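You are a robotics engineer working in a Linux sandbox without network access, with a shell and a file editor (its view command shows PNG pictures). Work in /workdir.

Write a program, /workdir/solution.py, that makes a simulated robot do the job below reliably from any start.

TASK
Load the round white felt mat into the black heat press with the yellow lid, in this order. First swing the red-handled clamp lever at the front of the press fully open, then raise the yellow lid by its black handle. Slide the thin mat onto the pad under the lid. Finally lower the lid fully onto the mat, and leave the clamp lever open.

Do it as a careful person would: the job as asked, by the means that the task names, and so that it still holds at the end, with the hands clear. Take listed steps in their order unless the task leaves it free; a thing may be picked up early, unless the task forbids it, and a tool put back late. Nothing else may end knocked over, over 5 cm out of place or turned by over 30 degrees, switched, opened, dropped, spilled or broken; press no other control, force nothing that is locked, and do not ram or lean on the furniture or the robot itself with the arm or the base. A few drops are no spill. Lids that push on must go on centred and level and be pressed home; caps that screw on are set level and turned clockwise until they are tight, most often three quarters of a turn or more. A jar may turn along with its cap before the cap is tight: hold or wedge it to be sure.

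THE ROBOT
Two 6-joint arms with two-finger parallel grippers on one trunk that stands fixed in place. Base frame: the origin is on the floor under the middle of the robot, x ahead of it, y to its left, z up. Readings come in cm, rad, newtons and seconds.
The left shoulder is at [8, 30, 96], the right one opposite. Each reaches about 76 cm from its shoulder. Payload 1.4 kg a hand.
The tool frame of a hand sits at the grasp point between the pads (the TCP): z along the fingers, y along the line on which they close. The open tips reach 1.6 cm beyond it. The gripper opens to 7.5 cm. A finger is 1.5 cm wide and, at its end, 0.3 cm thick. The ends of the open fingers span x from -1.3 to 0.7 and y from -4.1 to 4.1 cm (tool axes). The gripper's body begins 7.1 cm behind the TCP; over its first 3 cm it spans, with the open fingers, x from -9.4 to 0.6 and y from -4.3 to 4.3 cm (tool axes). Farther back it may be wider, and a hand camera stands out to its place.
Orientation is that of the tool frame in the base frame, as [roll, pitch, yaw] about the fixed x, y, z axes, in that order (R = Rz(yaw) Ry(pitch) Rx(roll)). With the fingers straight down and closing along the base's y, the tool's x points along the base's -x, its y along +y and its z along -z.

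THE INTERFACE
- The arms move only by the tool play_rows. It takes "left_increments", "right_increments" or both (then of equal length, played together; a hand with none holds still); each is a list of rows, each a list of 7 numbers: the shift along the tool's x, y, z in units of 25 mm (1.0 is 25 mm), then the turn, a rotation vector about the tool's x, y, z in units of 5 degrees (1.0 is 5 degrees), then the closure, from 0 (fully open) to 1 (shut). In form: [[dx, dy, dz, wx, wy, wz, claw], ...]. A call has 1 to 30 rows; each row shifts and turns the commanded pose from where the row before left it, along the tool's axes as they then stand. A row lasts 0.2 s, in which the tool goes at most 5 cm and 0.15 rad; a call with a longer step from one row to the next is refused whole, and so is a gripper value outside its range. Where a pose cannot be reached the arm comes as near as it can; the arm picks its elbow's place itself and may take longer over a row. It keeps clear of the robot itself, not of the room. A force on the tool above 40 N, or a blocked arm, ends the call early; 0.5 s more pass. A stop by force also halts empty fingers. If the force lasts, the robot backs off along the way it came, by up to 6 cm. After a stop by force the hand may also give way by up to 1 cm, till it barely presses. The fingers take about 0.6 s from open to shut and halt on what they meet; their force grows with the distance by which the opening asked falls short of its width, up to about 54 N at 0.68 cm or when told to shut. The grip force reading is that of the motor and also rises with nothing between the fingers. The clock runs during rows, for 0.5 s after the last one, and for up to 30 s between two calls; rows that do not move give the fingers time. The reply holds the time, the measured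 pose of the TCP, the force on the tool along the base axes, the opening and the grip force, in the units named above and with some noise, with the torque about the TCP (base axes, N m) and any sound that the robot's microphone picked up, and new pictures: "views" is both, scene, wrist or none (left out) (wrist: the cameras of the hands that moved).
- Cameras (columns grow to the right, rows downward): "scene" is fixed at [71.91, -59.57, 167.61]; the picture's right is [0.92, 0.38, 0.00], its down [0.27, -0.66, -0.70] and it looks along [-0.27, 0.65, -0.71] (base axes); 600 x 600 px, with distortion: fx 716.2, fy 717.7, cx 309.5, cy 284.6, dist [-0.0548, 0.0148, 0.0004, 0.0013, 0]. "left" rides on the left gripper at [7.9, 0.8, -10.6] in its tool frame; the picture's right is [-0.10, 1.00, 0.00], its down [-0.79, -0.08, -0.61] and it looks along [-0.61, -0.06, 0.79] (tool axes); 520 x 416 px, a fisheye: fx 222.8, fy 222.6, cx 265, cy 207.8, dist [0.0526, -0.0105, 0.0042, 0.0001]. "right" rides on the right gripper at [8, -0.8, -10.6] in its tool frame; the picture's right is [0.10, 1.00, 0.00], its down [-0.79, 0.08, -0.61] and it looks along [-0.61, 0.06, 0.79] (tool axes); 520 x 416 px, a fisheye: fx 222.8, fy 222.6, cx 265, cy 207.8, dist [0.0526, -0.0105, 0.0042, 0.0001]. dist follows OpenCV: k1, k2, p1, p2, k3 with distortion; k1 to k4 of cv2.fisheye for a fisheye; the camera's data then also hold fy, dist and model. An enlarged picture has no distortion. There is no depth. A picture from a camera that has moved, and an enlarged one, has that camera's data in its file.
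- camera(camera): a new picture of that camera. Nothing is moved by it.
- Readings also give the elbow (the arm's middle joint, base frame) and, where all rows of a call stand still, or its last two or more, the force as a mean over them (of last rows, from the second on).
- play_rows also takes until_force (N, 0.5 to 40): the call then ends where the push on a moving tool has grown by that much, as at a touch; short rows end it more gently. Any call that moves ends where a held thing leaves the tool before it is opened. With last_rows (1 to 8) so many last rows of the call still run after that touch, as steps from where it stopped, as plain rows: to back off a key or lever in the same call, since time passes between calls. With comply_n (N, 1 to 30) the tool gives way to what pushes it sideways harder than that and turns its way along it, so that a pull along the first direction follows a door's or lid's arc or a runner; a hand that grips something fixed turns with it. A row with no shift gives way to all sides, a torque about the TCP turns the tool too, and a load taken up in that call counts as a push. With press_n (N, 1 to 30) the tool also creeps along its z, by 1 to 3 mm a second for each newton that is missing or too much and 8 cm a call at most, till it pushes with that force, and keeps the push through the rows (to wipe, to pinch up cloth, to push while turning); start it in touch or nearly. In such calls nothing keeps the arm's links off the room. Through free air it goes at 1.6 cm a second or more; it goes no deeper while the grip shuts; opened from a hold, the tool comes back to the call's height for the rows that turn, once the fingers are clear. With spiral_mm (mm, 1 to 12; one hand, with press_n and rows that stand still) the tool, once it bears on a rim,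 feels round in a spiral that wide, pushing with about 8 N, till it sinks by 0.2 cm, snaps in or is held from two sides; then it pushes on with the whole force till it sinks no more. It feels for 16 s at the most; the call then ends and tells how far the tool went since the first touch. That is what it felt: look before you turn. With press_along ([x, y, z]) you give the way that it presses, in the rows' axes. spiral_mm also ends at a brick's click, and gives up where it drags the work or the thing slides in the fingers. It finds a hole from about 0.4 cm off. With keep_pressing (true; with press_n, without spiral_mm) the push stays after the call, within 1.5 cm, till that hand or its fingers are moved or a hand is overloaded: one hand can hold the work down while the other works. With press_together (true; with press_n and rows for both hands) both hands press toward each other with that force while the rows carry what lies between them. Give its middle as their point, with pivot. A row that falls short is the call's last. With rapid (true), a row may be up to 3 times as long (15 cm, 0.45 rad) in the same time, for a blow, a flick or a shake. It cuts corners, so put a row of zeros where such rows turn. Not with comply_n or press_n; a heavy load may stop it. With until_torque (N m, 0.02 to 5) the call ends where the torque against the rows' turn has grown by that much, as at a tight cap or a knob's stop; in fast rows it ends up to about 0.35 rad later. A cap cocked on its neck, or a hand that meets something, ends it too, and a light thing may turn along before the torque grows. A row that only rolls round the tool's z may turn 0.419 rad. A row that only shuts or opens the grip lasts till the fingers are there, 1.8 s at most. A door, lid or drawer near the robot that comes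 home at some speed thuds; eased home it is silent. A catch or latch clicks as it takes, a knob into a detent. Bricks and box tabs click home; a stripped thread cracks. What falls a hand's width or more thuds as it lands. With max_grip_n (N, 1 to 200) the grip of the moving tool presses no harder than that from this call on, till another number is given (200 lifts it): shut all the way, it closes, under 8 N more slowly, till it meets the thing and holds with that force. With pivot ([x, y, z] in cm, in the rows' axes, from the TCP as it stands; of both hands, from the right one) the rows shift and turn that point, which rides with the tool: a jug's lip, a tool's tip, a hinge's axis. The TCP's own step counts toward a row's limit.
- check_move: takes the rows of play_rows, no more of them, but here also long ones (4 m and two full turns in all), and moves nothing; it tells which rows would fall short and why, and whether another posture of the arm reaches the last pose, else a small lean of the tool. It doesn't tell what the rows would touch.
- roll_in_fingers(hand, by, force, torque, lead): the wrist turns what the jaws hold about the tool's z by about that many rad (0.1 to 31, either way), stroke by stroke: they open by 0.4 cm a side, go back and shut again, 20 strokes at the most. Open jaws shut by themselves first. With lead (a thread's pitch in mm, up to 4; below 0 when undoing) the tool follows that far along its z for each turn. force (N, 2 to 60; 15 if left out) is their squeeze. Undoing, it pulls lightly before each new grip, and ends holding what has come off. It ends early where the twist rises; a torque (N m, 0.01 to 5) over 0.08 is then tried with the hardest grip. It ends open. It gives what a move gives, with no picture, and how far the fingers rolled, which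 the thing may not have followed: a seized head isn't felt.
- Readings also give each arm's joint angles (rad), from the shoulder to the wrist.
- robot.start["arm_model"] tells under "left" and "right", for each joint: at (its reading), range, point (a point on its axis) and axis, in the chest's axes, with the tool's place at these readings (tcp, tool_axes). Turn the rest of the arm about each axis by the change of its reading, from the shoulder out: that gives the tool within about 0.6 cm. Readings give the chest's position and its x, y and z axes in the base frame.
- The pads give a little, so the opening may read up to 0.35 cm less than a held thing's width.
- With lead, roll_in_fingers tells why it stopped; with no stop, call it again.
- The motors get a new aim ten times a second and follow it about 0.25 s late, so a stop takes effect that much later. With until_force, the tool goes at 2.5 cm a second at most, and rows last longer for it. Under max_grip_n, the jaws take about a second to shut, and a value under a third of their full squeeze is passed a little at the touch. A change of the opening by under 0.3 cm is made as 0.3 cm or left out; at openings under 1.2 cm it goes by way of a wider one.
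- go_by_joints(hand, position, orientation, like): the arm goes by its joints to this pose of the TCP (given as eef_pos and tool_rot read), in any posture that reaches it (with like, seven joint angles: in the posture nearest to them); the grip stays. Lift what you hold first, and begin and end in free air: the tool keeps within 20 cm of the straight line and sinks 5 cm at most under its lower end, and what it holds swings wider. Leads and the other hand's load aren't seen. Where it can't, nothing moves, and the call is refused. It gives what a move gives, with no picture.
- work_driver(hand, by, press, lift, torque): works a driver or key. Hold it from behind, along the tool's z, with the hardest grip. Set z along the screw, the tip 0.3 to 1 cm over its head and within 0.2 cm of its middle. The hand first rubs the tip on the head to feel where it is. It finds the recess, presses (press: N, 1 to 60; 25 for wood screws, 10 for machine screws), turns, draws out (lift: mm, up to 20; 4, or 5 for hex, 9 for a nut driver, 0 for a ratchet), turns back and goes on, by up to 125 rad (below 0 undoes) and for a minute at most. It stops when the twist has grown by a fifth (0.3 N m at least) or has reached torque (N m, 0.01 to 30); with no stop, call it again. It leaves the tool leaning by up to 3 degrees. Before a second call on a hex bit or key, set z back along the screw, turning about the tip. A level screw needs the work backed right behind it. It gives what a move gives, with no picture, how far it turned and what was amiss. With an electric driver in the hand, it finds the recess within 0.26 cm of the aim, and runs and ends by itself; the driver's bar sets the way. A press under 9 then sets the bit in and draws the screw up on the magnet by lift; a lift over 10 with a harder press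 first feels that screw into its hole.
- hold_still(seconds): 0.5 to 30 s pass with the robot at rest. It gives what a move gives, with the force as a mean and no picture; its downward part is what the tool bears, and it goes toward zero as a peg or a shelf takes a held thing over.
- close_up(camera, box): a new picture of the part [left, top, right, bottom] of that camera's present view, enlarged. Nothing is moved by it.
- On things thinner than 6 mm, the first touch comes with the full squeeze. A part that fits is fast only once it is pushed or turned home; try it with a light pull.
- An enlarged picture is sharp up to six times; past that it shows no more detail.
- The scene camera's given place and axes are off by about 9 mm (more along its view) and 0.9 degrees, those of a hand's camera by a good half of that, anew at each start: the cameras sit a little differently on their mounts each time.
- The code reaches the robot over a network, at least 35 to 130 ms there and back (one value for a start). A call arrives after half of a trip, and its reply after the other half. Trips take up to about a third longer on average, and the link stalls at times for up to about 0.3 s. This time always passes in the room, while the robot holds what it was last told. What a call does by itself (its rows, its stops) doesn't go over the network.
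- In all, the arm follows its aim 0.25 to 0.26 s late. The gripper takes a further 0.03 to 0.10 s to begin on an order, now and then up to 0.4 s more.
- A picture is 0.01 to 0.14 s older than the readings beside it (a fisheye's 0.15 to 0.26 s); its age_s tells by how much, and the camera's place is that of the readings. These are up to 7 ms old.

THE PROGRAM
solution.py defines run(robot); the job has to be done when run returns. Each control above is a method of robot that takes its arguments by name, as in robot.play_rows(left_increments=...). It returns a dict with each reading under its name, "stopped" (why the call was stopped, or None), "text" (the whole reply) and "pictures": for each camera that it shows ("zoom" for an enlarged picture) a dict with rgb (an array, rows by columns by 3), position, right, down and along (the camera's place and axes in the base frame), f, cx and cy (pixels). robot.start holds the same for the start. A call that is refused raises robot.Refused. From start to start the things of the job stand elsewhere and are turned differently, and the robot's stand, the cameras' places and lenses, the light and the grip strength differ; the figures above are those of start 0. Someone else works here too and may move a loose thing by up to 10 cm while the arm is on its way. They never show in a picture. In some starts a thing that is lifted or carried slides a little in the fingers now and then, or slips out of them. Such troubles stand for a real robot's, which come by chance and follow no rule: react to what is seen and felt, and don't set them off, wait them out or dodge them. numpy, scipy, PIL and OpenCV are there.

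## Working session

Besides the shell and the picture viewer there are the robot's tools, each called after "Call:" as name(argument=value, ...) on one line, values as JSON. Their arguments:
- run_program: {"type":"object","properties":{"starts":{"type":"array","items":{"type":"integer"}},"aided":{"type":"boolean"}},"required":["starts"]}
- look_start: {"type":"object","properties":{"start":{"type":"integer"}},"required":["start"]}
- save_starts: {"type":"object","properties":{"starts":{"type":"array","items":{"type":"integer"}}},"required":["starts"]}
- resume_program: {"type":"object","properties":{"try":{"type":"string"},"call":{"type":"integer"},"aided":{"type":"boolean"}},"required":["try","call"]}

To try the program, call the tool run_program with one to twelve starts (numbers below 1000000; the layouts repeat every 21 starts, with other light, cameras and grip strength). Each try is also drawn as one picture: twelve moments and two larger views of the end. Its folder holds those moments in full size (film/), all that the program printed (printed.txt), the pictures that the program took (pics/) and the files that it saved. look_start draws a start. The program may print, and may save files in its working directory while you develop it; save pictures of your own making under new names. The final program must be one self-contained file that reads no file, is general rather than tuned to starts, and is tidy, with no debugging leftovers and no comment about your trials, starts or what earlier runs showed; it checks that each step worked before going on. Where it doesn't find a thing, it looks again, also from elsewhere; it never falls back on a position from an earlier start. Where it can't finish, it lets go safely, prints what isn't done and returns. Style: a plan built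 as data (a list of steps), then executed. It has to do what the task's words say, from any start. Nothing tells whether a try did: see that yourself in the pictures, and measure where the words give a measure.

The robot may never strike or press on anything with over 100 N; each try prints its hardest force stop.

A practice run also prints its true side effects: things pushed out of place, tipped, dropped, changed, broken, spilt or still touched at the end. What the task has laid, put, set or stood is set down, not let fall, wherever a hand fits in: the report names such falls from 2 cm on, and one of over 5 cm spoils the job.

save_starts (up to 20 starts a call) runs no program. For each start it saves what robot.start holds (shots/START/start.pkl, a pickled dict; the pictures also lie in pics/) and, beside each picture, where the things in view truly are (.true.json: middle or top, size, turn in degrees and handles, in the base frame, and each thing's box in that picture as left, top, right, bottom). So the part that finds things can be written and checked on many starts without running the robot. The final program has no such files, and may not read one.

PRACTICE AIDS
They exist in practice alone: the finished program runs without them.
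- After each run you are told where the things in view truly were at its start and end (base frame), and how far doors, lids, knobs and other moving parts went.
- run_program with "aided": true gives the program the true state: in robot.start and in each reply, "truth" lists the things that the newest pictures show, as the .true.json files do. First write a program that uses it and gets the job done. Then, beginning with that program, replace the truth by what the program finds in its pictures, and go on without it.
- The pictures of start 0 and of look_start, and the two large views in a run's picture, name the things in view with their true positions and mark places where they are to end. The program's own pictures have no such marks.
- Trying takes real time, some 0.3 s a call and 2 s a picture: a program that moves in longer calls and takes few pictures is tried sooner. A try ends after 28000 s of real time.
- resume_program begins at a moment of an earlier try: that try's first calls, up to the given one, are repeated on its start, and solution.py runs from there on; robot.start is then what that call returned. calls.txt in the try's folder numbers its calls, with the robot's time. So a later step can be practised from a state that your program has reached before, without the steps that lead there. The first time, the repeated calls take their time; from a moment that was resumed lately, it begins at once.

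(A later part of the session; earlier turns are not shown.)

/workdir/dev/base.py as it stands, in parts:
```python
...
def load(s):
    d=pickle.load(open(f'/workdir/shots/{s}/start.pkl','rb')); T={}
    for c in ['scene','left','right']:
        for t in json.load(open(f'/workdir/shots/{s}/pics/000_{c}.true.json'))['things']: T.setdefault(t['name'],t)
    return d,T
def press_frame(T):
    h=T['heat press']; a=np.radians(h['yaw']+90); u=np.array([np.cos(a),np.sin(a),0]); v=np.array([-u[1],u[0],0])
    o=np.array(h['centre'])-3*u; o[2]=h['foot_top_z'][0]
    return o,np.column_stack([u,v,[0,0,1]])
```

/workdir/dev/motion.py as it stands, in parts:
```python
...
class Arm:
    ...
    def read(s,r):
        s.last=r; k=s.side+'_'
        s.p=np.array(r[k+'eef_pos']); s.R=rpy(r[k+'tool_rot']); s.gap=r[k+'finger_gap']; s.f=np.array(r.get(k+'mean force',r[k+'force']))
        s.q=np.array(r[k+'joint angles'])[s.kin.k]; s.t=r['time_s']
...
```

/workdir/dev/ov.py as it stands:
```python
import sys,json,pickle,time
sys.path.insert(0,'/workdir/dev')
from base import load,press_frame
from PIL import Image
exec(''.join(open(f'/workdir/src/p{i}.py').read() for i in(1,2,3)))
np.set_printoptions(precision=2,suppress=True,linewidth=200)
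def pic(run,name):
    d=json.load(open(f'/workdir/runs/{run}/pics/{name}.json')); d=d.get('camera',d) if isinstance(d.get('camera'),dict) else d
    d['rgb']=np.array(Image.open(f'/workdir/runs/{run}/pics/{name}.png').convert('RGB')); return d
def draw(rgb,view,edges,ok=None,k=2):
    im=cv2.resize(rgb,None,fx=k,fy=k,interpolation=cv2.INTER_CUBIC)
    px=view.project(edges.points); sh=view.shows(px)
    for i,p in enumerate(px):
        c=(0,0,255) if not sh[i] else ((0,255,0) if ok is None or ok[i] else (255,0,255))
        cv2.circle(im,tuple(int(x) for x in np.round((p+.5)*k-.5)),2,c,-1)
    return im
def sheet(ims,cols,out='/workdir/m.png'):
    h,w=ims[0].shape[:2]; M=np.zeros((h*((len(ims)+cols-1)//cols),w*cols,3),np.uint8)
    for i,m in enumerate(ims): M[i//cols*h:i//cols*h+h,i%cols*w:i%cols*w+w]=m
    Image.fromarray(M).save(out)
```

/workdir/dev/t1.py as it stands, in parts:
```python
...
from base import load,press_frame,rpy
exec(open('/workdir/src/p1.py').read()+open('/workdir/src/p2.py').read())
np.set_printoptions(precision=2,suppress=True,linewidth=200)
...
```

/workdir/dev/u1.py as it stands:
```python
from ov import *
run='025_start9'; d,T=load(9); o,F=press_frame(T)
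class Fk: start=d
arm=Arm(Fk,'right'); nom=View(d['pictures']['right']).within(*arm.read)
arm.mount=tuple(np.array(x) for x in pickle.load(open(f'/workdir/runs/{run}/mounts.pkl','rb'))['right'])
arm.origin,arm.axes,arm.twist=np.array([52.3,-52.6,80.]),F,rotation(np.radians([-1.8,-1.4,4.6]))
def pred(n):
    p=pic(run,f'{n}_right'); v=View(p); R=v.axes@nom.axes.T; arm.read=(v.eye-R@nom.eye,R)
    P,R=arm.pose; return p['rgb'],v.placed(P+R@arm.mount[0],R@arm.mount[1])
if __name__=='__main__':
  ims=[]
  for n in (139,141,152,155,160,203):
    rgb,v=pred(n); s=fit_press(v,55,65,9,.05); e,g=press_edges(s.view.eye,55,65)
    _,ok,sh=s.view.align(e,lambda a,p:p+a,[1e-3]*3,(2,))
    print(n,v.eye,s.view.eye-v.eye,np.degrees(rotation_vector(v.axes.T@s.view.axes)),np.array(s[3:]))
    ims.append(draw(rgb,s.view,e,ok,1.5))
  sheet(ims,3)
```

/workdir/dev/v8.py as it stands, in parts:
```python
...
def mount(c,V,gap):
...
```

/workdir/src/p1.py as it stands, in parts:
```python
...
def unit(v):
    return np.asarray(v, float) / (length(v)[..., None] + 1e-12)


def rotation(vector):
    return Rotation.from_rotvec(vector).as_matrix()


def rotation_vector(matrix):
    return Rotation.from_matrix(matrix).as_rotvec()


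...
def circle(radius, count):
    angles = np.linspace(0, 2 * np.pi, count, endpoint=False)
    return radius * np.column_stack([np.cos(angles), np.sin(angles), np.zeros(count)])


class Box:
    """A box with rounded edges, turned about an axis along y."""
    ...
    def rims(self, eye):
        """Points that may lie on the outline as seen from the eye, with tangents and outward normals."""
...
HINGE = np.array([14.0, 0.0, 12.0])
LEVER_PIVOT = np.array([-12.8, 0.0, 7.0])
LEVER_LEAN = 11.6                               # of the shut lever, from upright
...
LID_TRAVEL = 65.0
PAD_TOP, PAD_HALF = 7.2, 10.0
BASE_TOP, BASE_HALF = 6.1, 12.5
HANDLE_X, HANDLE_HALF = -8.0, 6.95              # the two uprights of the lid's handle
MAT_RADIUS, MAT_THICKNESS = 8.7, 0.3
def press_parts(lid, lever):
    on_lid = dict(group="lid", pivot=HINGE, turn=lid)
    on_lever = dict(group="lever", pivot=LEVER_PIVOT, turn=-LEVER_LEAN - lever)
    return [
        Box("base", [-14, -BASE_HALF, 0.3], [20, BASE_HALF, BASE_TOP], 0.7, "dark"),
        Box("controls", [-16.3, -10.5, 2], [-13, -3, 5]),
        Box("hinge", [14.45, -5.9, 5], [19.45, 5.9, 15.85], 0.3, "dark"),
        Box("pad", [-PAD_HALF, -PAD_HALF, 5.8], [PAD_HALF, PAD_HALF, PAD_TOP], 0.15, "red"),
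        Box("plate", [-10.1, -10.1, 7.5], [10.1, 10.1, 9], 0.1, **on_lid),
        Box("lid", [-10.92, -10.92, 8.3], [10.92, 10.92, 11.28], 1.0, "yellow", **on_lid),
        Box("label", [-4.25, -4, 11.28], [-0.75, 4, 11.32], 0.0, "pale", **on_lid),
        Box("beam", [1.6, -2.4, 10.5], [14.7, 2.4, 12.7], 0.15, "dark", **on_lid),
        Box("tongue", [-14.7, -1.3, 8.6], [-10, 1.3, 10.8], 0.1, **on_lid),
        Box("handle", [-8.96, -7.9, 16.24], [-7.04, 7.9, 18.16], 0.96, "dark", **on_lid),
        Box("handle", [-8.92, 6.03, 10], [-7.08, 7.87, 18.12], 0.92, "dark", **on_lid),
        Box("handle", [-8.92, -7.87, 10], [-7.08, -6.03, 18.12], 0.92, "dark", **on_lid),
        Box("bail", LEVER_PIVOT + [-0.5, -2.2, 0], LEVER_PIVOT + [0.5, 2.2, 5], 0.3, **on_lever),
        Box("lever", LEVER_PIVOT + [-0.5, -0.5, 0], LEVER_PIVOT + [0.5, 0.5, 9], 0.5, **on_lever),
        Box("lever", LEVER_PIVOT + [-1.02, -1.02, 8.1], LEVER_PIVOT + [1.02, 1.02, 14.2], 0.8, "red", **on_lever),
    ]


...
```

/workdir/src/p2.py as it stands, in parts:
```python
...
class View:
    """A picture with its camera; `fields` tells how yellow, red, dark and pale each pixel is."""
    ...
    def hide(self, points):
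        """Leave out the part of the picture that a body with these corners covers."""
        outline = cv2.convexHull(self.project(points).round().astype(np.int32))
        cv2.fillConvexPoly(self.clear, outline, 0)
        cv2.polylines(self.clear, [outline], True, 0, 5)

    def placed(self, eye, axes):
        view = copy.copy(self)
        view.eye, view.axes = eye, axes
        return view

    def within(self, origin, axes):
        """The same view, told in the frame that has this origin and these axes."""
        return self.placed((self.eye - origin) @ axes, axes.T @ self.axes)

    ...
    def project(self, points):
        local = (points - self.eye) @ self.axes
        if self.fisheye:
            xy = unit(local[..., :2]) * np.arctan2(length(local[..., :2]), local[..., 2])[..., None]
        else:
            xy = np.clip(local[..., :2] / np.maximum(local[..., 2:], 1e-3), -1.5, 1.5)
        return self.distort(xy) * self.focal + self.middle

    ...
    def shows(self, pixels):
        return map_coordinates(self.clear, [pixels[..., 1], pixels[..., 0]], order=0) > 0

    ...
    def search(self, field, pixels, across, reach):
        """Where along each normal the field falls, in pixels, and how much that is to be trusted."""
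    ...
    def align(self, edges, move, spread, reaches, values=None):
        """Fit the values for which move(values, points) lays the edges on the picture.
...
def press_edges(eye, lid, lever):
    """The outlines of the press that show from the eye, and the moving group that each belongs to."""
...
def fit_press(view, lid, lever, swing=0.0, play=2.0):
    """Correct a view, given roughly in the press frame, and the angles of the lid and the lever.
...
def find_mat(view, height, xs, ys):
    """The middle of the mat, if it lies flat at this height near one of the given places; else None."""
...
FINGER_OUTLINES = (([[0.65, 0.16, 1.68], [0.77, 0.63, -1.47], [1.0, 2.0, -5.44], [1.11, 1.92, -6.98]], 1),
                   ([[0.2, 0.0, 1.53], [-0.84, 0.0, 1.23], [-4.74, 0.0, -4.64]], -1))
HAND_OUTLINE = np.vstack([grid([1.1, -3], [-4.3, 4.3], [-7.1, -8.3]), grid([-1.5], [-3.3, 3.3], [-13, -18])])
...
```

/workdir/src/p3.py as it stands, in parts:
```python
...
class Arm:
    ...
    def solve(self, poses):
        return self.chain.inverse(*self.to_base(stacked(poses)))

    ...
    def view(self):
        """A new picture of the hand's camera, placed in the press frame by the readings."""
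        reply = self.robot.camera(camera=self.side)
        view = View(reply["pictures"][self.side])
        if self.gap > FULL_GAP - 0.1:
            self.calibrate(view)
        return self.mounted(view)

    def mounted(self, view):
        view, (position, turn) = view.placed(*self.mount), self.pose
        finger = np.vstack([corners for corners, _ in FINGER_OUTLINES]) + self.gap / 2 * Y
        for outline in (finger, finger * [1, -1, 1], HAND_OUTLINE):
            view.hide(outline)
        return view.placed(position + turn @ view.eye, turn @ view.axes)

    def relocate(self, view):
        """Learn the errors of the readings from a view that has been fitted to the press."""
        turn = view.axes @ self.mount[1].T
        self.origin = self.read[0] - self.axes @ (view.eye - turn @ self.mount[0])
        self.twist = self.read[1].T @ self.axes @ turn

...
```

View /workdir/m.png

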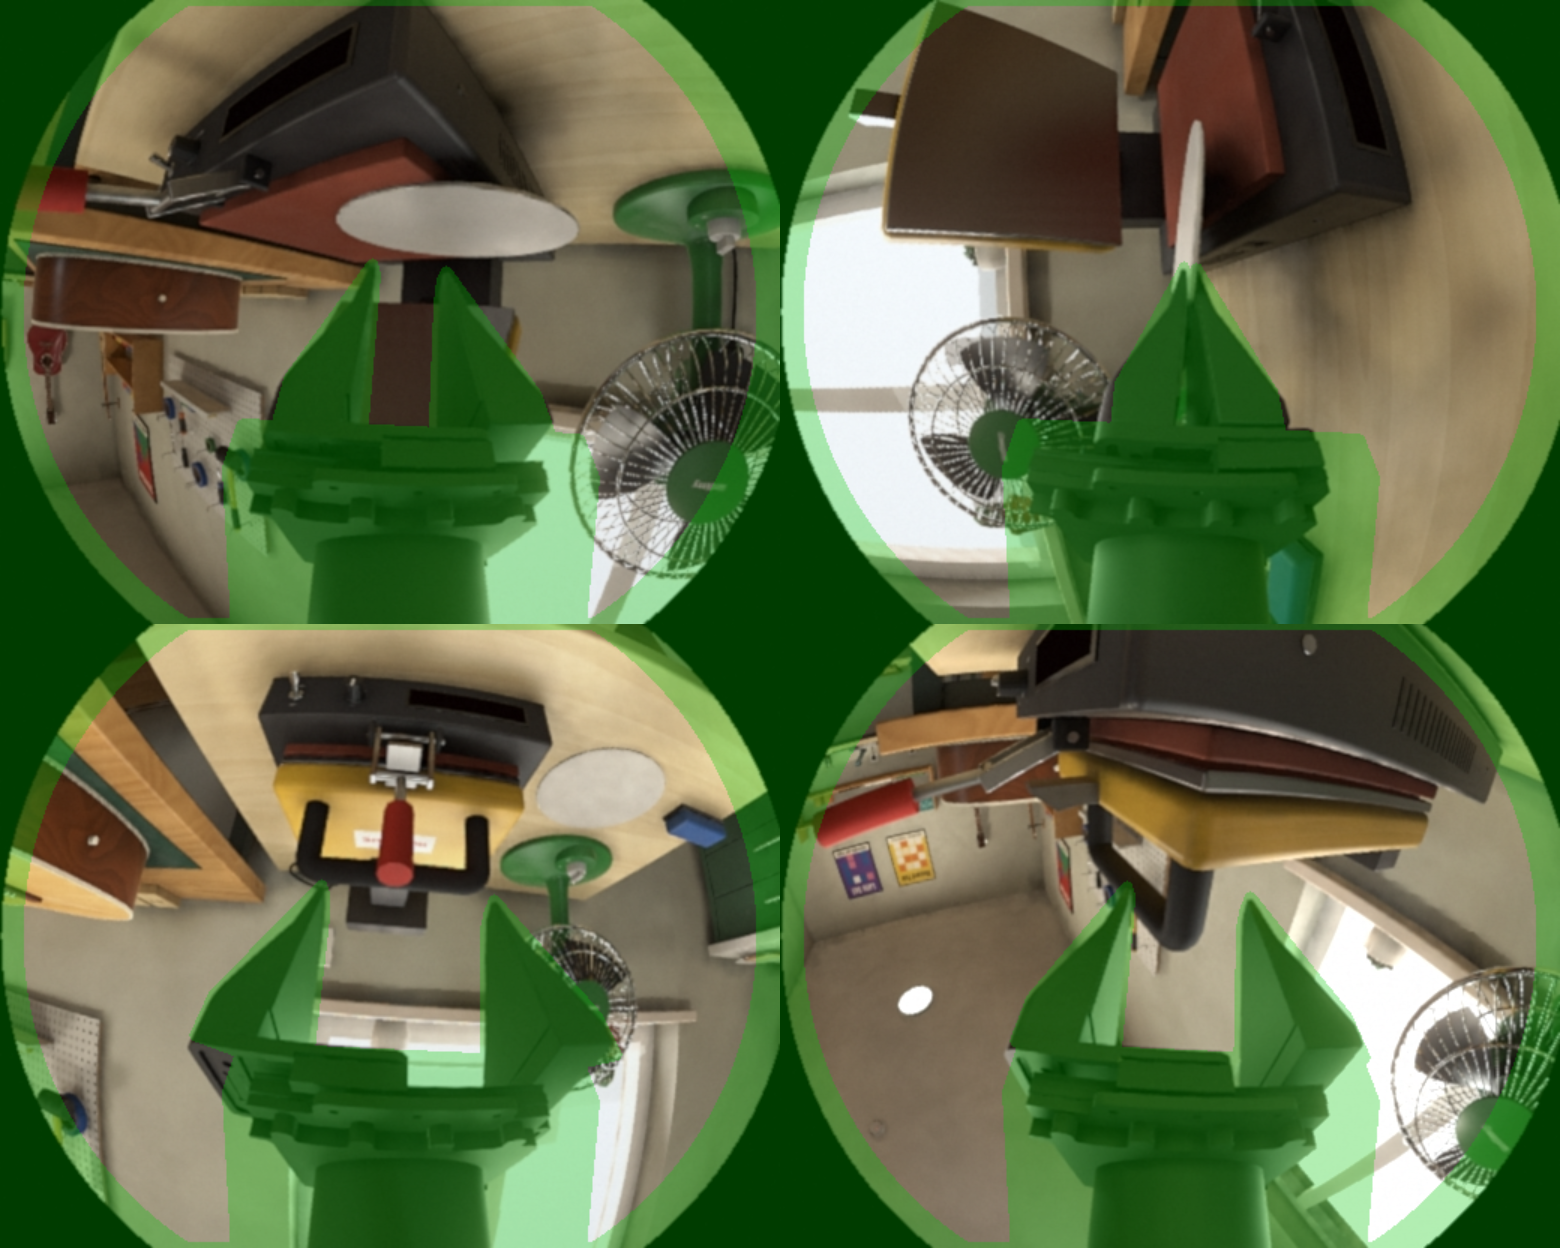

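```bash
cd /workdir; sed -i 's/HAND_OUTLINE = .*/HAND_OUTLINE = np.vstack([grid([-0.3, -3], [-4.3, 4.3], [-7.1, -8.1]), grid([-1.5], [-2, 2], [-13, -18])])/' src/p2.py; cd dev; cat > ba.py <<'EOF'
import os
from u1 import *
LIN=float(os.environ.get('LIN',0))
def relin(v,rgb):
    if not LIN: return v
    red, green, blue = cv2.GaussianBlur(rgb.astype(np.float32), (0, 0), 0.7).transpose(2, 0, 1)
    lev = np.maximum(np.maximum(red, green), blue) + 40; level=cv2.GaussianBlur(lev,(0,0),LIN)
    v.fields = np.array([(np.minimum(red, 1.2 * green) - blue) / level, (red - 1.25 * green) / level, (np.log(300 / level)+1-lev/level) / 2, 2 * blue / (level - 10)]); return v
D=[]
for n,lid,lev,g in (('007',0,0,7.5),('011',0,0,7.5),('033',0,65,5.2),('052',46.6,65,5.2),('057',46.6,65,5.2),('074',55.4,65,5.2),('078',55.4,65,5.2),('081',55.4,65,3),('098',55.4,65,3),('101',55.4,65,5.1),('119',55.4,65,.2),('126',55.4,65,.2),(139,55.1,65,2.2),(141,55.1,65,3),(152,55.1,65,3),(155,55.1,65,3),(158,55.1,65,3),(160,55.1,65,3),(174,55.1,65,3),(177,55.1,65,3),(180,55.1,65,3),(203,54.8,65,3),(205,54.8,65,3),(222,54.8,65,3),(224,54.8,65,3),(240,54.4,65,3),(244,54.4,65,5.2),(259,11.2,65,5.2)):
    rgb,v=pred(n); arm.gap=g; D.append([f'25/{n}',rgb,relin(arm.mounted(v),rgb),lid,lev,9])
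for n,lid,lev in (('008',0,0),('029',0,65),('050',46.6,65),('075',55.4,65),('257',11.2,65)):
    p=pic(run,f'{n}_scene'); D.append([f'25/{n}s',p['rgb'],relin(View(p).within(o,F),p['rgb']),lid,lev,1.5])
for i,e in enumerate(pickle.load(open('items.pkl','rb'))):
    T=e['truth']; v=View(e['pic']); lid,lev=T['heat press lid']['now'],T['heat press clamp lever']['now']
    if v.fisheye:
        t=v.within(e['p'],e['R']); t=t.placed(t.eye+(arm.mount[0]-nom.eye)*0,t.axes); f=np.vstack([c for c,_ in FINGER_OUTLINES])+e['gap']/2*Y
        for oo in (f,f*[1,-1,1],HAND_OUTLINE): t.hide(oo)
    D.append([f'{e["run"]}/{i}',e['pic']['rgb'],relin(v.within(e['o'],e['F']),e['pic']['rgb']),lid,lev,9])
for s in range(0,16):
    d_,T=load(s); oo,FF=press_frame(T); p=d_['pictures']['scene']; D.append([f's{s}',p['rgb'],relin(View(p).within(oo,FF),p['rgb']),0,0,1.5])
G=dict(bx0=-14,bx1=20,by=12.5,bz0=.3,bz1=6.1,br=.5,hx0=14.45,hx1=19.45,hy=5.9,hz=15.85,ph=10,pz0=6.15,pz1=7.2,lh=10.92,lz0=8.3,lz1=11.28,lr=1.0,hr=.96,hz2=17.2,hx=-8,hy2=6.95,vr=1.02,v0=8.1,v1=14.2,bmy=2.4,bmz=12.7,bmx=1.6)
def parts_of(g,lid,lever):
    on_lid = dict(group="lid", pivot=HINGE, turn=lid); on_lever = dict(group="lever", pivot=LEVER_PIVOT, turn=-LEVER_LEAN - lever)
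    globals().update({'_'+k:v for k,v in g.items()}); r=_hr; q=r-.04
    return [Box("base", [_bx0, -_by, _bz0], [_bx1, _by, _bz1], _br, "dark"),Box("controls", [-16.3, -10.5, 2], [-13, -3, 5]),
        Box("hinge", [_hx0, -_hy, 5], [_hx1, _hy, _hz], 0.3, "dark"),Box("pad", [-_ph, -_ph, _pz0], [_ph, _ph, _pz1], 0.1, "red"),
        Box("plate", [-10.1, -10.1, 7.5], [10.1, 10.1, 9], 0.1, **on_lid),Box("lid", [-_lh, -_lh, _lz0], [_lh, _lh, _lz1], _lr, "yellow", **on_lid),
        Box("label", [-4.25, -4, _lz1], [-0.75, 4, _lz1+.04], 0.0, "pale", **on_lid),Box("beam", [_bmx, -_bmy, 10.5], [14.7, _bmy, _bmz], 0.15, "dark", **on_lid),
        Box("tongue", [-14.7, -1.3, 8.6], [-10, 1.3, 10.8], 0.1, **on_lid),
        Box("handle", [_hx-r, -_hy2-r, _hz2-r], [_hx+r, _hy2+r, _hz2+r], r, "dark", **on_lid),
        Box("handle", [_hx-q, _hy2-q, 10], [_hx+q, _hy2+q, _hz2+q], q, "dark", **on_lid),Box("handle", [_hx-q, -_hy2-q, 10], [_hx+q, -_hy2+q, _hz2+q], q, "dark", **on_lid),
        Box("bail", LEVER_PIVOT + [-0.5, -2.2, 0], LEVER_PIVOT + [0.5, 2.2, 5], 0.3, **on_lever),Box("lever", LEVER_PIVOT + [-0.5, -0.5, 0], LEVER_PIVOT + [0.5, 0.5, 9], 0.5, **on_lever),
        Box("lever", LEVER_PIVOT + [-_vr, -_vr, _v0], LEVER_PIVOT + [_vr, _vr, _v1], _vr-.22, "red", **on_lever)]
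import ov
ov.press_parts=lambda lid,lever: parts_of(G,lid,lever)
def allrims(g,eye,lid,lev): return np.vstack([p.rims(eye)[0] for p in parts_of(g,lid,lev) if p.colour])
from scipy.spatial import cKDTree
K=list(G); fixed=dict(bx0=.02,bx1=.02,by=.02,ph=.02,pz1=.02,hx=.02,hz2=.02)
G0=dict(G); bias=np.zeros(3); BP=float(os.environ.get('BP',2))
for e in D:
    s=fit_press(e[2],e[3],e[4],e[5],.05); e.append(s.view)
for it in range(5):
    n=len(K)+3; pr=np.array([fixed.get(k,.4) for k in K]+[BP]*3)**-2.
    H=np.diag(pr); g=-pr*np.r_[[G[k]-G0[k] for k in K],bias]; good=[]
    for e in D:
        v=e[6]; ed,_=press_edges(v.eye,e[3],e[4]); A0=allrims(G,v.eye,e[3],e[4]); idx=cKDTree(A0).query(ed.points)[1]
        px=v.project(ed.points); al,out=(v.project(ed.points+.05*w)-px for w in (ed.tangents,ed.normals)); ac=unit(al[:,::-1]*[-1,1]); ac*=np.sign((ac*out).sum(1))[:,None]
        off,tr=v.search(ed.field,px,ac,4); sh=v.shows(px); off=off-bias[ed.field]
        J=np.column_stack([((v.project(ed.points@rotation(d[3:]).T+d[:3])-px)*ac).sum(1)/1e-4 for d in 1e-4*np.eye(6)])
        cols=[]
        for k in K:
            A1=allrims(dict(G,**{k:G[k]+1e-4}),v.eye,e[3],e[4])
            if len(A1)!=len(A0): A1=2*A0-allrims(dict(G,**{k:G[k]-1e-4}),v.eye,e[3],e[4])
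            cols.append(((v.project(A1[idx])-px)*ac).sum(1)/1e-4)
        A=np.column_stack(cols+[ed.field==i for i in range(3)]); Pi=np.diag(np.array([2]*3+[.08]*3)**-2.); dx=np.zeros(6)
        for sc in (2,1.3,1.3):
            w=sh*tr/(1+((off-J@dx)/sc)**2)**2/2; M=np.linalg.inv(J.T@(J*w[:,None])+Pi); dx=M@(J.T@(w*off))
        gd=(sh&(tr>.3)&(abs(off-J@dx)<1.3)).sum()/max(sh.sum(),120); good.append(gd)
        e[6]=v.within(dx[:3],rotation(dx[3:]))
        if gd>.45:
            B=J.T@(A*w[:,None]); H+=A.T@(A*w[:,None])-B.T@M@B; g+=A.T@(w*off)-B.T@dx
    d=np.linalg.solve(H,g)
    for k,x in zip(K,d): G[k]+=float(np.clip(x,-.2,.2))
    bias+=d[-3:]; print(it,np.mean(good).round(3),np.mean(good[:28]).round(3),bias)
print({k:round(v,2) for k,v in G.items()}); print(np.array(good[:33]))
EOF
(LIN=0 python3 ba.py > /tmp/b0.txt &  LIN=5 python3 ba.py > /tmp/b5.txt; wait); cat /tmp/b0.txt /tmp/b5.txt
```

```text
0 0.7 0.617 [0.15 0.22 0.08]
1 0.703 0.626 [0.15 0.49 0.05]
2 0.731 0.662 [0.23 0.73 0.1 ]
3 0.744 0.692 [0.26 0.92 0.09]
4 0.749 0.717 [0.23 1.08 0.03]
{'bx0': -13.95, 'bx1': 19.96, 'by': 12.47, 'bz0': 0.28, 'bz1': 6.0, 'br': 0.53, 'hx0': 14.43, 'hx1': 19.5, 'hy': 5.88, 'hz': 15.73, 'ph': 10.18, 'pz0': 6.08, 'pz1': 7.17, 'lh': 10.88, 'lz0': 8.27, 'lz1': 11.21, 'lr': 0.97, 'hr': 0.98, 'hz2': 17.2, 'hx': -7.98, 'hy2': 6.95, 'vr': 0.88, 'v0': 8.25, 'v1': 13.98, 'bmy': 2.4, 'bmz': 12.64, 'bmx': 1.61}
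[0.9  0.75 0.68 0.86 0.85 0.85 0.87 0.81 0.76 0.77 0.65 0.78 0.66 0.52 0.64 0.74 0.73 0.63 0.47 0.58 0.67 0.64 0.63 0.71 0.63 0.7  0.9  0.67 0.76 0.79 0.76 0.74 0.77]
0 0.71 0.643 [-0.04  0.28 -0.1 ]
1 0.742 0.678 [-0.02  0.57 -0.19]
2 0.768 0.74 [-0.    0.82 -0.27]
3 0.785 0.771 [ 0.02  0.97 -0.28]
4 0.798 0.794 [ 0.04  0.99 -0.28]
{'bx0': -13.95, 'bx1': 19.96, 'by': 12.5, 'bz0': 0.26, 'bz1': 6.05, 'br': 0.58, 'hx0': 14.36, 'hx1': 19.49, 'hy': 5.94, 'hz': 15.87, 'ph': 10.22, 'pz0': 6.11, 'pz1': 7.16, 'lh': 10.81, 'lz0': 8.32, 'lz1': 11.25, 'lr': 0.98, 'hr': 1.05, 'hz2': 17.2, 'hx': -7.96, 'hy2': 6.96, 'vr': 0.89, 'v0': 8.28, 'v1': 13.97, 'bmy': 2.44, 'bmz': 12.76, 'bmx': 1.51}
[0.95 0.91 0.77 0.99 0.97 0.92 0.92 0.86 0.89 0.92 0.86 0.88 0.74 0.61 0.67 0.77 0.7  0.68 0.58 0.6  0.72 0.66 0.74 0.76 0.69 0.79 0.96 0.71 0.79 0.81 0.76 0.73 0.8 ]
```

```bash
cd /workdir/dev; sed -i 's/ph=.02,//; s/ph=10,/ph=10.5,/; s/vr=1.02,v0=8.1,v1=14.2/vr=.9,v0=8.25,v1=14/' ba.py; (LIN=0 python3 ba.py > /tmp/b0.txt &  LIN=5 python3 ba.py > /tmp/b5.txt; wait); cat /tmp/b0.txt /tmp/b5.txt;  (LIN=3 python3 ba.py > /tmp/b0.txt &  LIN=9 python3 ba.py > /tmp/b5.txt; wait); tail -n 3 /tmp/b0.txt /tmp/b5.txt
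```

```text
0 0.755 0.746 [0.14 0.3  0.06]
1 0.762 0.759 [0.15 0.38 0.06]
2 0.768 0.769 [0.15 0.41 0.06]
3 0.772 0.773 [0.2  0.41 0.18]
4 0.774 0.778 [0.17 0.41 0.15]
{'bx0': -13.96, 'bx1': 19.97, 'by': 12.5, 'bz0': 0.2, 'bz1': 5.91, 'br': 0.47, 'hx0': 14.55, 'hx1': 19.58, 'hy': 5.9, 'hz': 15.72, 'ph': 10.5, 'pz0': 6.0, 'pz1': 7.19, 'lh': 10.92, 'lz0': 8.23, 'lz1': 11.18, 'lr': 0.94, 'hr': 0.97, 'hz2': 17.21, 'hx': -8.01, 'hy2': 7.0, 'vr': 0.92, 'v0': 8.22, 'v1': 14.12, 'bmy': 2.4, 'bmz': 12.6, 'bmx': 1.63}
[0.92 0.84 0.67 0.86 0.9  0.88 0.95 0.87 0.88 0.81 0.73 0.74 0.68 0.62 0.68 0.79 0.77 0.69 0.51 0.64 0.71 0.82 0.87 0.76 0.79 0.82 0.94 0.65 0.78 0.81 0.77 0.74 0.77]
0 0.778 0.792 [-0.02  0.24 -0.12]
1 0.801 0.807 [ 0.    0.3  -0.17]
==> /tmp/b0.txt <==
4 0.811 0.817 [ 0.04  0.26 -0.15]
{'bx0': -13.98, 'bx1': 19.98, 'by': 12.52, 'bz0': 0.19, 'bz1': 5.94, 'br': 0.5, 'hx0': 14.47, 'hx1': 19.57, 'hy': 5.95, 'hz': 15.81, 'ph': 10.47, 'pz0': 6.01, 'pz1': 7.17, 'lh': 10.87, 'lz0': 8.25, 'lz1': 11.21, 'lr': 0.96, 'hr': 1.04, 'hz2': 17.21, 'hx': -7.99, 'hy2': 7.0, 'vr': 0.95, 'v0': 8.21, 'v1': 14.11, 'bmy': 2.43, 'bmz': 12.7, 'bmx': 1.54}
[0.97 0.93 0.75 0.99 0.97 0.96 0.91 0.88 0.91 0.86 0.79 0.92 0.76 0.66 0.68 0.75 0.75 0.67 0.62 0.64 0.7  0.83 0.86 0.76 0.79 0.83 0.98 0.78 0.78 0.8  0.78 0.76 0.79]

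==> /tmp/b5.txt <==
1 0.803 0.81 [-0.03  0.31 -0.15]
2 0.804 0.812 [-0.03  0.32 -0.16]
3 0.811 0.816 [-0.02  0.31 -0.14]Traceback (most recent call last):
  File "/workdir/dev/ba.py", line 54, in <module>
    if len(A1)!=len(A0): A1=2*A0-allrims(dict(G,**{k:G[k]-1e-4}),v.eye,e[3],e[4])
                            ~~~~^~~~~~~~~~~~~~~~~~~~~~~~~~~~~~~~~~~~~~~~~~~~~~~~~
ValueError: operands could not be broadcast together with shapes (1642,3) (1744,3) 
Traceback (most recent call last):
  File "/workdir/dev/ba.py", line 54, in <module>
    if len(A1)!=len(A0): A1=2*A0-allrims(dict(G,**{k:G[k]-1e-4}),v.eye,e[3],e[4])
                            ~~~~^~~~~~~~~~~~~~~~~~~~~~~~~~~~~~~~~~~~~~~~~~~~~~~~~
ValueError: operands could not be broadcast together with shapes (1692,3) (1666,3) 
```

```bash
cd /workdir; python3 - <<'EOF'
p='src/p1.py'; s=open(p).read()
s=s.replace("PAD_TOP, PAD_HALF = 7.2, 10.0","PAD_TOP, PAD_HALF = 7.2, 10.5").replace("BASE_TOP, BASE_HALF = 6.1, 12.5","BASE_TOP, BASE_HALF = 6.0, 12.5").replace("-8.0, 6.95 ","-8.0, 7.0  ")
a=s.index('        Box("base"'); b=s.index('        Box("bail"')
s=s[:a]+'''        Box("base", [-14, -BASE_HALF, 0.2], [20, BASE_HALF, BASE_TOP], 0.5, "dark"),
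        Box("controls", [-16.3, -10.5, 2], [-13, -3, 5]),
        Box("hinge", [14.5, -5.95, 5], [19.5, 5.95, 15.8], 0.3, "dark"),
        Box("pad", [-PAD_HALF, -PAD_HALF, BASE_TOP], [PAD_HALF, PAD_HALF, PAD_TOP], 0.1, "red"),
        Box("plate", [-10.5, -10.5, 7.5], [10.5, 10.5, 8.3], 0.1, **on_lid),
        Box("lid", [-10.93, -10.93, 8.22], [10.93, 10.93, 11.2], 0.95, "yellow", **on_lid),
        Box("label", [-4.25, -4, 11.2], [-0.75, 4, 11.25], 0.0, "pale", **on_lid),
        Box("beam", [1.6, -2.4, 10.5], [14.7, 2.4, 12.65], 0.15, "dark", **on_lid),
        Box("tongue", [-14.7, -1.3, 8.6], [-10, 1.3, 10.8], 0.1, **on_lid),
        Box("handle", [-8.98, -7.98, 16.22], [-7.02, 7.98, 18.18], 0.98, "dark", **on_lid),
        Box("handle", [-8.95, 6.05, 10], [-7.05, 7.95, 18.15], 0.95, "dark", **on_lid),
        Box("handle", [-8.95, -7.95, 10], [-7.05, -6.05, 18.15], 0.95, "dark", **on_lid),
'''+s[b:]
s=s.replace('LEVER_PIVOT + [-1.02, -1.02, 8.1], LEVER_PIVOT + [1.02, 1.02, 14.2], 0.8,','LEVER_PIVOT + [-0.95, -0.95, 8.2], LEVER_PIVOT + [0.95, 0.95, 14.15], 0.75,')
open(p,'w').write(s)
EOF
cd dev; cat > u3.py <<'EOF'
from u1 import *
ims=[]
for n,lid,g,m in ((119,55.4,.2,None),(126,55.4,.2,None),(139,55.1,2.2,(.5,7.9)),(141,55.1,3,(.5,7.9)),(149,55.1,3,(.5,7.9)),(152,55.1,3,(.5,7.9)),(155,55.1,3,(.5,7.9)),(158,55.1,3,(.5,7.9)),(160,55.1,3,(.5,7.9)),(168,55.1,3,(.5,7.9)),(171,55.1,3,(.5,7.9)),(174,55.1,3,(.5,7.9)),(177,55.1,3,(.5,7.9)),(180,55.1,3,(.5,7.9)),(203,54.8,3,(1.3,2.3)),(205,54.8,3,(1.3,2.3)),(209,54.8,3,(1.3,2.3)),(222,54.8,3,(1.3,2.3)),(224,54.8,3,(1.3,2.3)),(230,54.8,3,(1.3,2.3)),(240,54.4,3,(.9,.3)),('081',55.4,3,(-2.9,25.8)),('087',55.4,3,(-2.9,25.8)),('098',55.4,3,(-17.4,24.3)),(101,55.4,5.1,(-17.4,24.3)),(109,55.4,5.1,(-17.4,24.3))):
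    rgb,v=pred(n); arm.gap=g; v=arm.mounted(v); s=fit_press(v,lid-.9,65,9,.05)
    f=None if m is None else (find_mat(s.view,PAD_TOP,np.arange(-9,10),np.arange(-10,11)) if m[1]<20 else find_mat(s.view,0,np.arange(-26,16),np.arange(-40,41)))
    P0=arm.pose; o0,t0=arm.origin,arm.twist; arm.relocate(s.view); P1=arm.pose; arm.origin,arm.twist=o0,t0
    print(n,v.eye.round(0),'dTCP',P1[0]-P0[0],'dR',np.degrees(rotation_vector(P1[1]@P0[1].T)).round(1),np.array(s[3:]),None if f is None else f[:2]-m)
    if n in(126,139,203,222):
        e,_=press_edges(s.view.eye,lid,65); im=draw(rgb,s.view,e,s.view.align(e,lambda a,p:p+a,[1e-3]*3,(2,))[1],2)
        for q in s.view.project(press_parts(lid,65)[4].rims(s.view.eye)[0]): cv2.circle(im,tuple(int(x) for x in q*2+.5),1,(0,255,255),-1)
        ims.append(im)
sheet(ims,2)
EOF
python3 u3.py
```

```text
119 [-28.  26.  17.] dTCP [ 2.28 -0.44  0.1 ] dR [ 0.5 -0.9 -1.1] [0.76 0.45 0.  ] None
126 [-24.  17.  17.] dTCP [-0.01 -0.04 -0.23] dR [-1.  -1.4  0.3] [0.73 0.91 0.  ] None
139 [-23.  16.  18.] dTCP [ 0.08 -0.14 -0.19] dR [-0.7 -1.3  0. ] [0.68 0.87 0.  ] [-0.15  0.09]
141 [-22.  18.  14.] dTCP [ 0.35  0.23 -0.02] dR [ 1.4  0.5 -0. ] [0.56 0.03 0.6 ] [-0.44  0.3 ]
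149 [-22.  17.  14.] dTCP [0.25 0.26 0.08] dR [ 1.4  0.7 -0.3] [0.57 0.1  0.4 ] [-0.21  0.05]
152 [-41.   5.  33.] dTCP [0.36 0.23 0.18] dR [-0.8 -0.2 -0.9] [0.75 0.86 0.86] [-0.35  0.06]
155 [-36.  24.  31.] dTCP [0.1  0.67 0.07] dR [ 0.2  1.  -0.5] [0.73 0.56 0.67] [-0.28  0.02]
158 [-29.  39.  30.] dTCP [ 0.05  0.34 -0.46] dR [ 0.7  1.4 -0.5] [0.66 0.23 0.88] [-0.49  0.6 ]
160 [-20.  19.  15.] dTCP [0.36 0.57 0.  ] dR [ 1.5  0.9 -0.4] [0.64 0.03 0.4 ] [-0.21  0.18]
168 [-20.  19.  15.] dTCP [ 0.34  0.43 -0.03] dR [ 1.4  0.6 -0.4] [0.63 0.   0.5 ] [-0.31  0.24]
171 [-16.  15.  11.] dTCP [0.3  0.56 0.04] dR [ 0.8  1.  -0.7] [0.58 0.03 0.  ] [-0.16  0.13]
174 [-18.  17.  14.] dTCP [ 0.31 -0.04  0.13] dR [ 1.7  0.7 -0.1] [0.54 0.   0.  ] [-0.18 -0.01]
177 [-41.   5.  31.] dTCP [0.31 0.38 0.02] dR [-0.5 -0.1 -1. ] [0.66 0.57 0.77] [-0.36  0.06]
180 [-37.  24.  28.] dTCP [0.28 0.98 0.02] dR [-0.   1.2 -1.2] [0.67 0.45 0.58] [-0.32  0.11]
203 [-20.  10.  16.] dTCP [ 0.35  0.23 -0.1 ] dR [ 0.6  0.7 -0.7] [0.8  0.97 0.  ] [-0.26  0.06]
205 [-23.  11.  17.] dTCP [0.21 0.11 0.18] dR [ 0.4  0.4 -1.4] [0.88 0.2  0.  ] [-0.21 -0.01]
209 [-23.  11.  17.] dTCP [0.13 0.29 0.14] dR [ 0.4  0.7 -0.8] [0.86 0.2  0.  ] [-0.21 -0.02]
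222 [-42.   6.  33.] dTCP [ 0.12  0.03 -0.05] dR [ 0.1 -0.4 -0.9] [0.83 0.94 0.82] [-0.42 -0.  ]
224 [-23.   7.  17.] dTCP [-0.06  0.24  0.21] dR [ 0.2  0.5 -0.6] [0.81 0.05 0.  ] [-0.22 -0.06]
230 [-18.   6.  12.] dTCP [ 0.28  0.44 -0.08] dR [ 0.3  0.1 -1.2] [0.72 0.   0.  ] [-0.51  0.07]
240 [-22.   4.  17.] dTCP [0.13 0.27 0.12] dR [-0.4 -0.2 -0.9] [0.86 0.   0.  ] [-0.25  0.01]
081 [-18.  24.  16.] dTCP [-0.01  0.32  0.27] dR [ 0.1  0.5 -0.6] [0.94 0.33 0.  ] [0.08 0.18]
087 [-14.  25.  10.] dTCP [-1.62 -0.18 -0.28] dR [-0.8 -0.3  2.3] [0.61 0.03 0.  ] [-1.79 -0.43]
098 [-31.  23.  15.] dTCP [0.11 0.65 0.19] dR [-0.   1.1 -0.7] [0.84 0.25 0.  ] [-0.14  0.14]
101 [-35.  29.  20.] dTCP [-0.43 -0.18 -0.85] dR [ 0.6 -1.2 -1.6] [0.85 0.42 0.  ] [-0.18  0.01]
109 [-34.  30.  16.] dTCP [-0.57 -0.01 -0.65] dR [-0.5 -0.8 -1.3] [0.9  0.28 0.  ] [-0.34  0.12]
```

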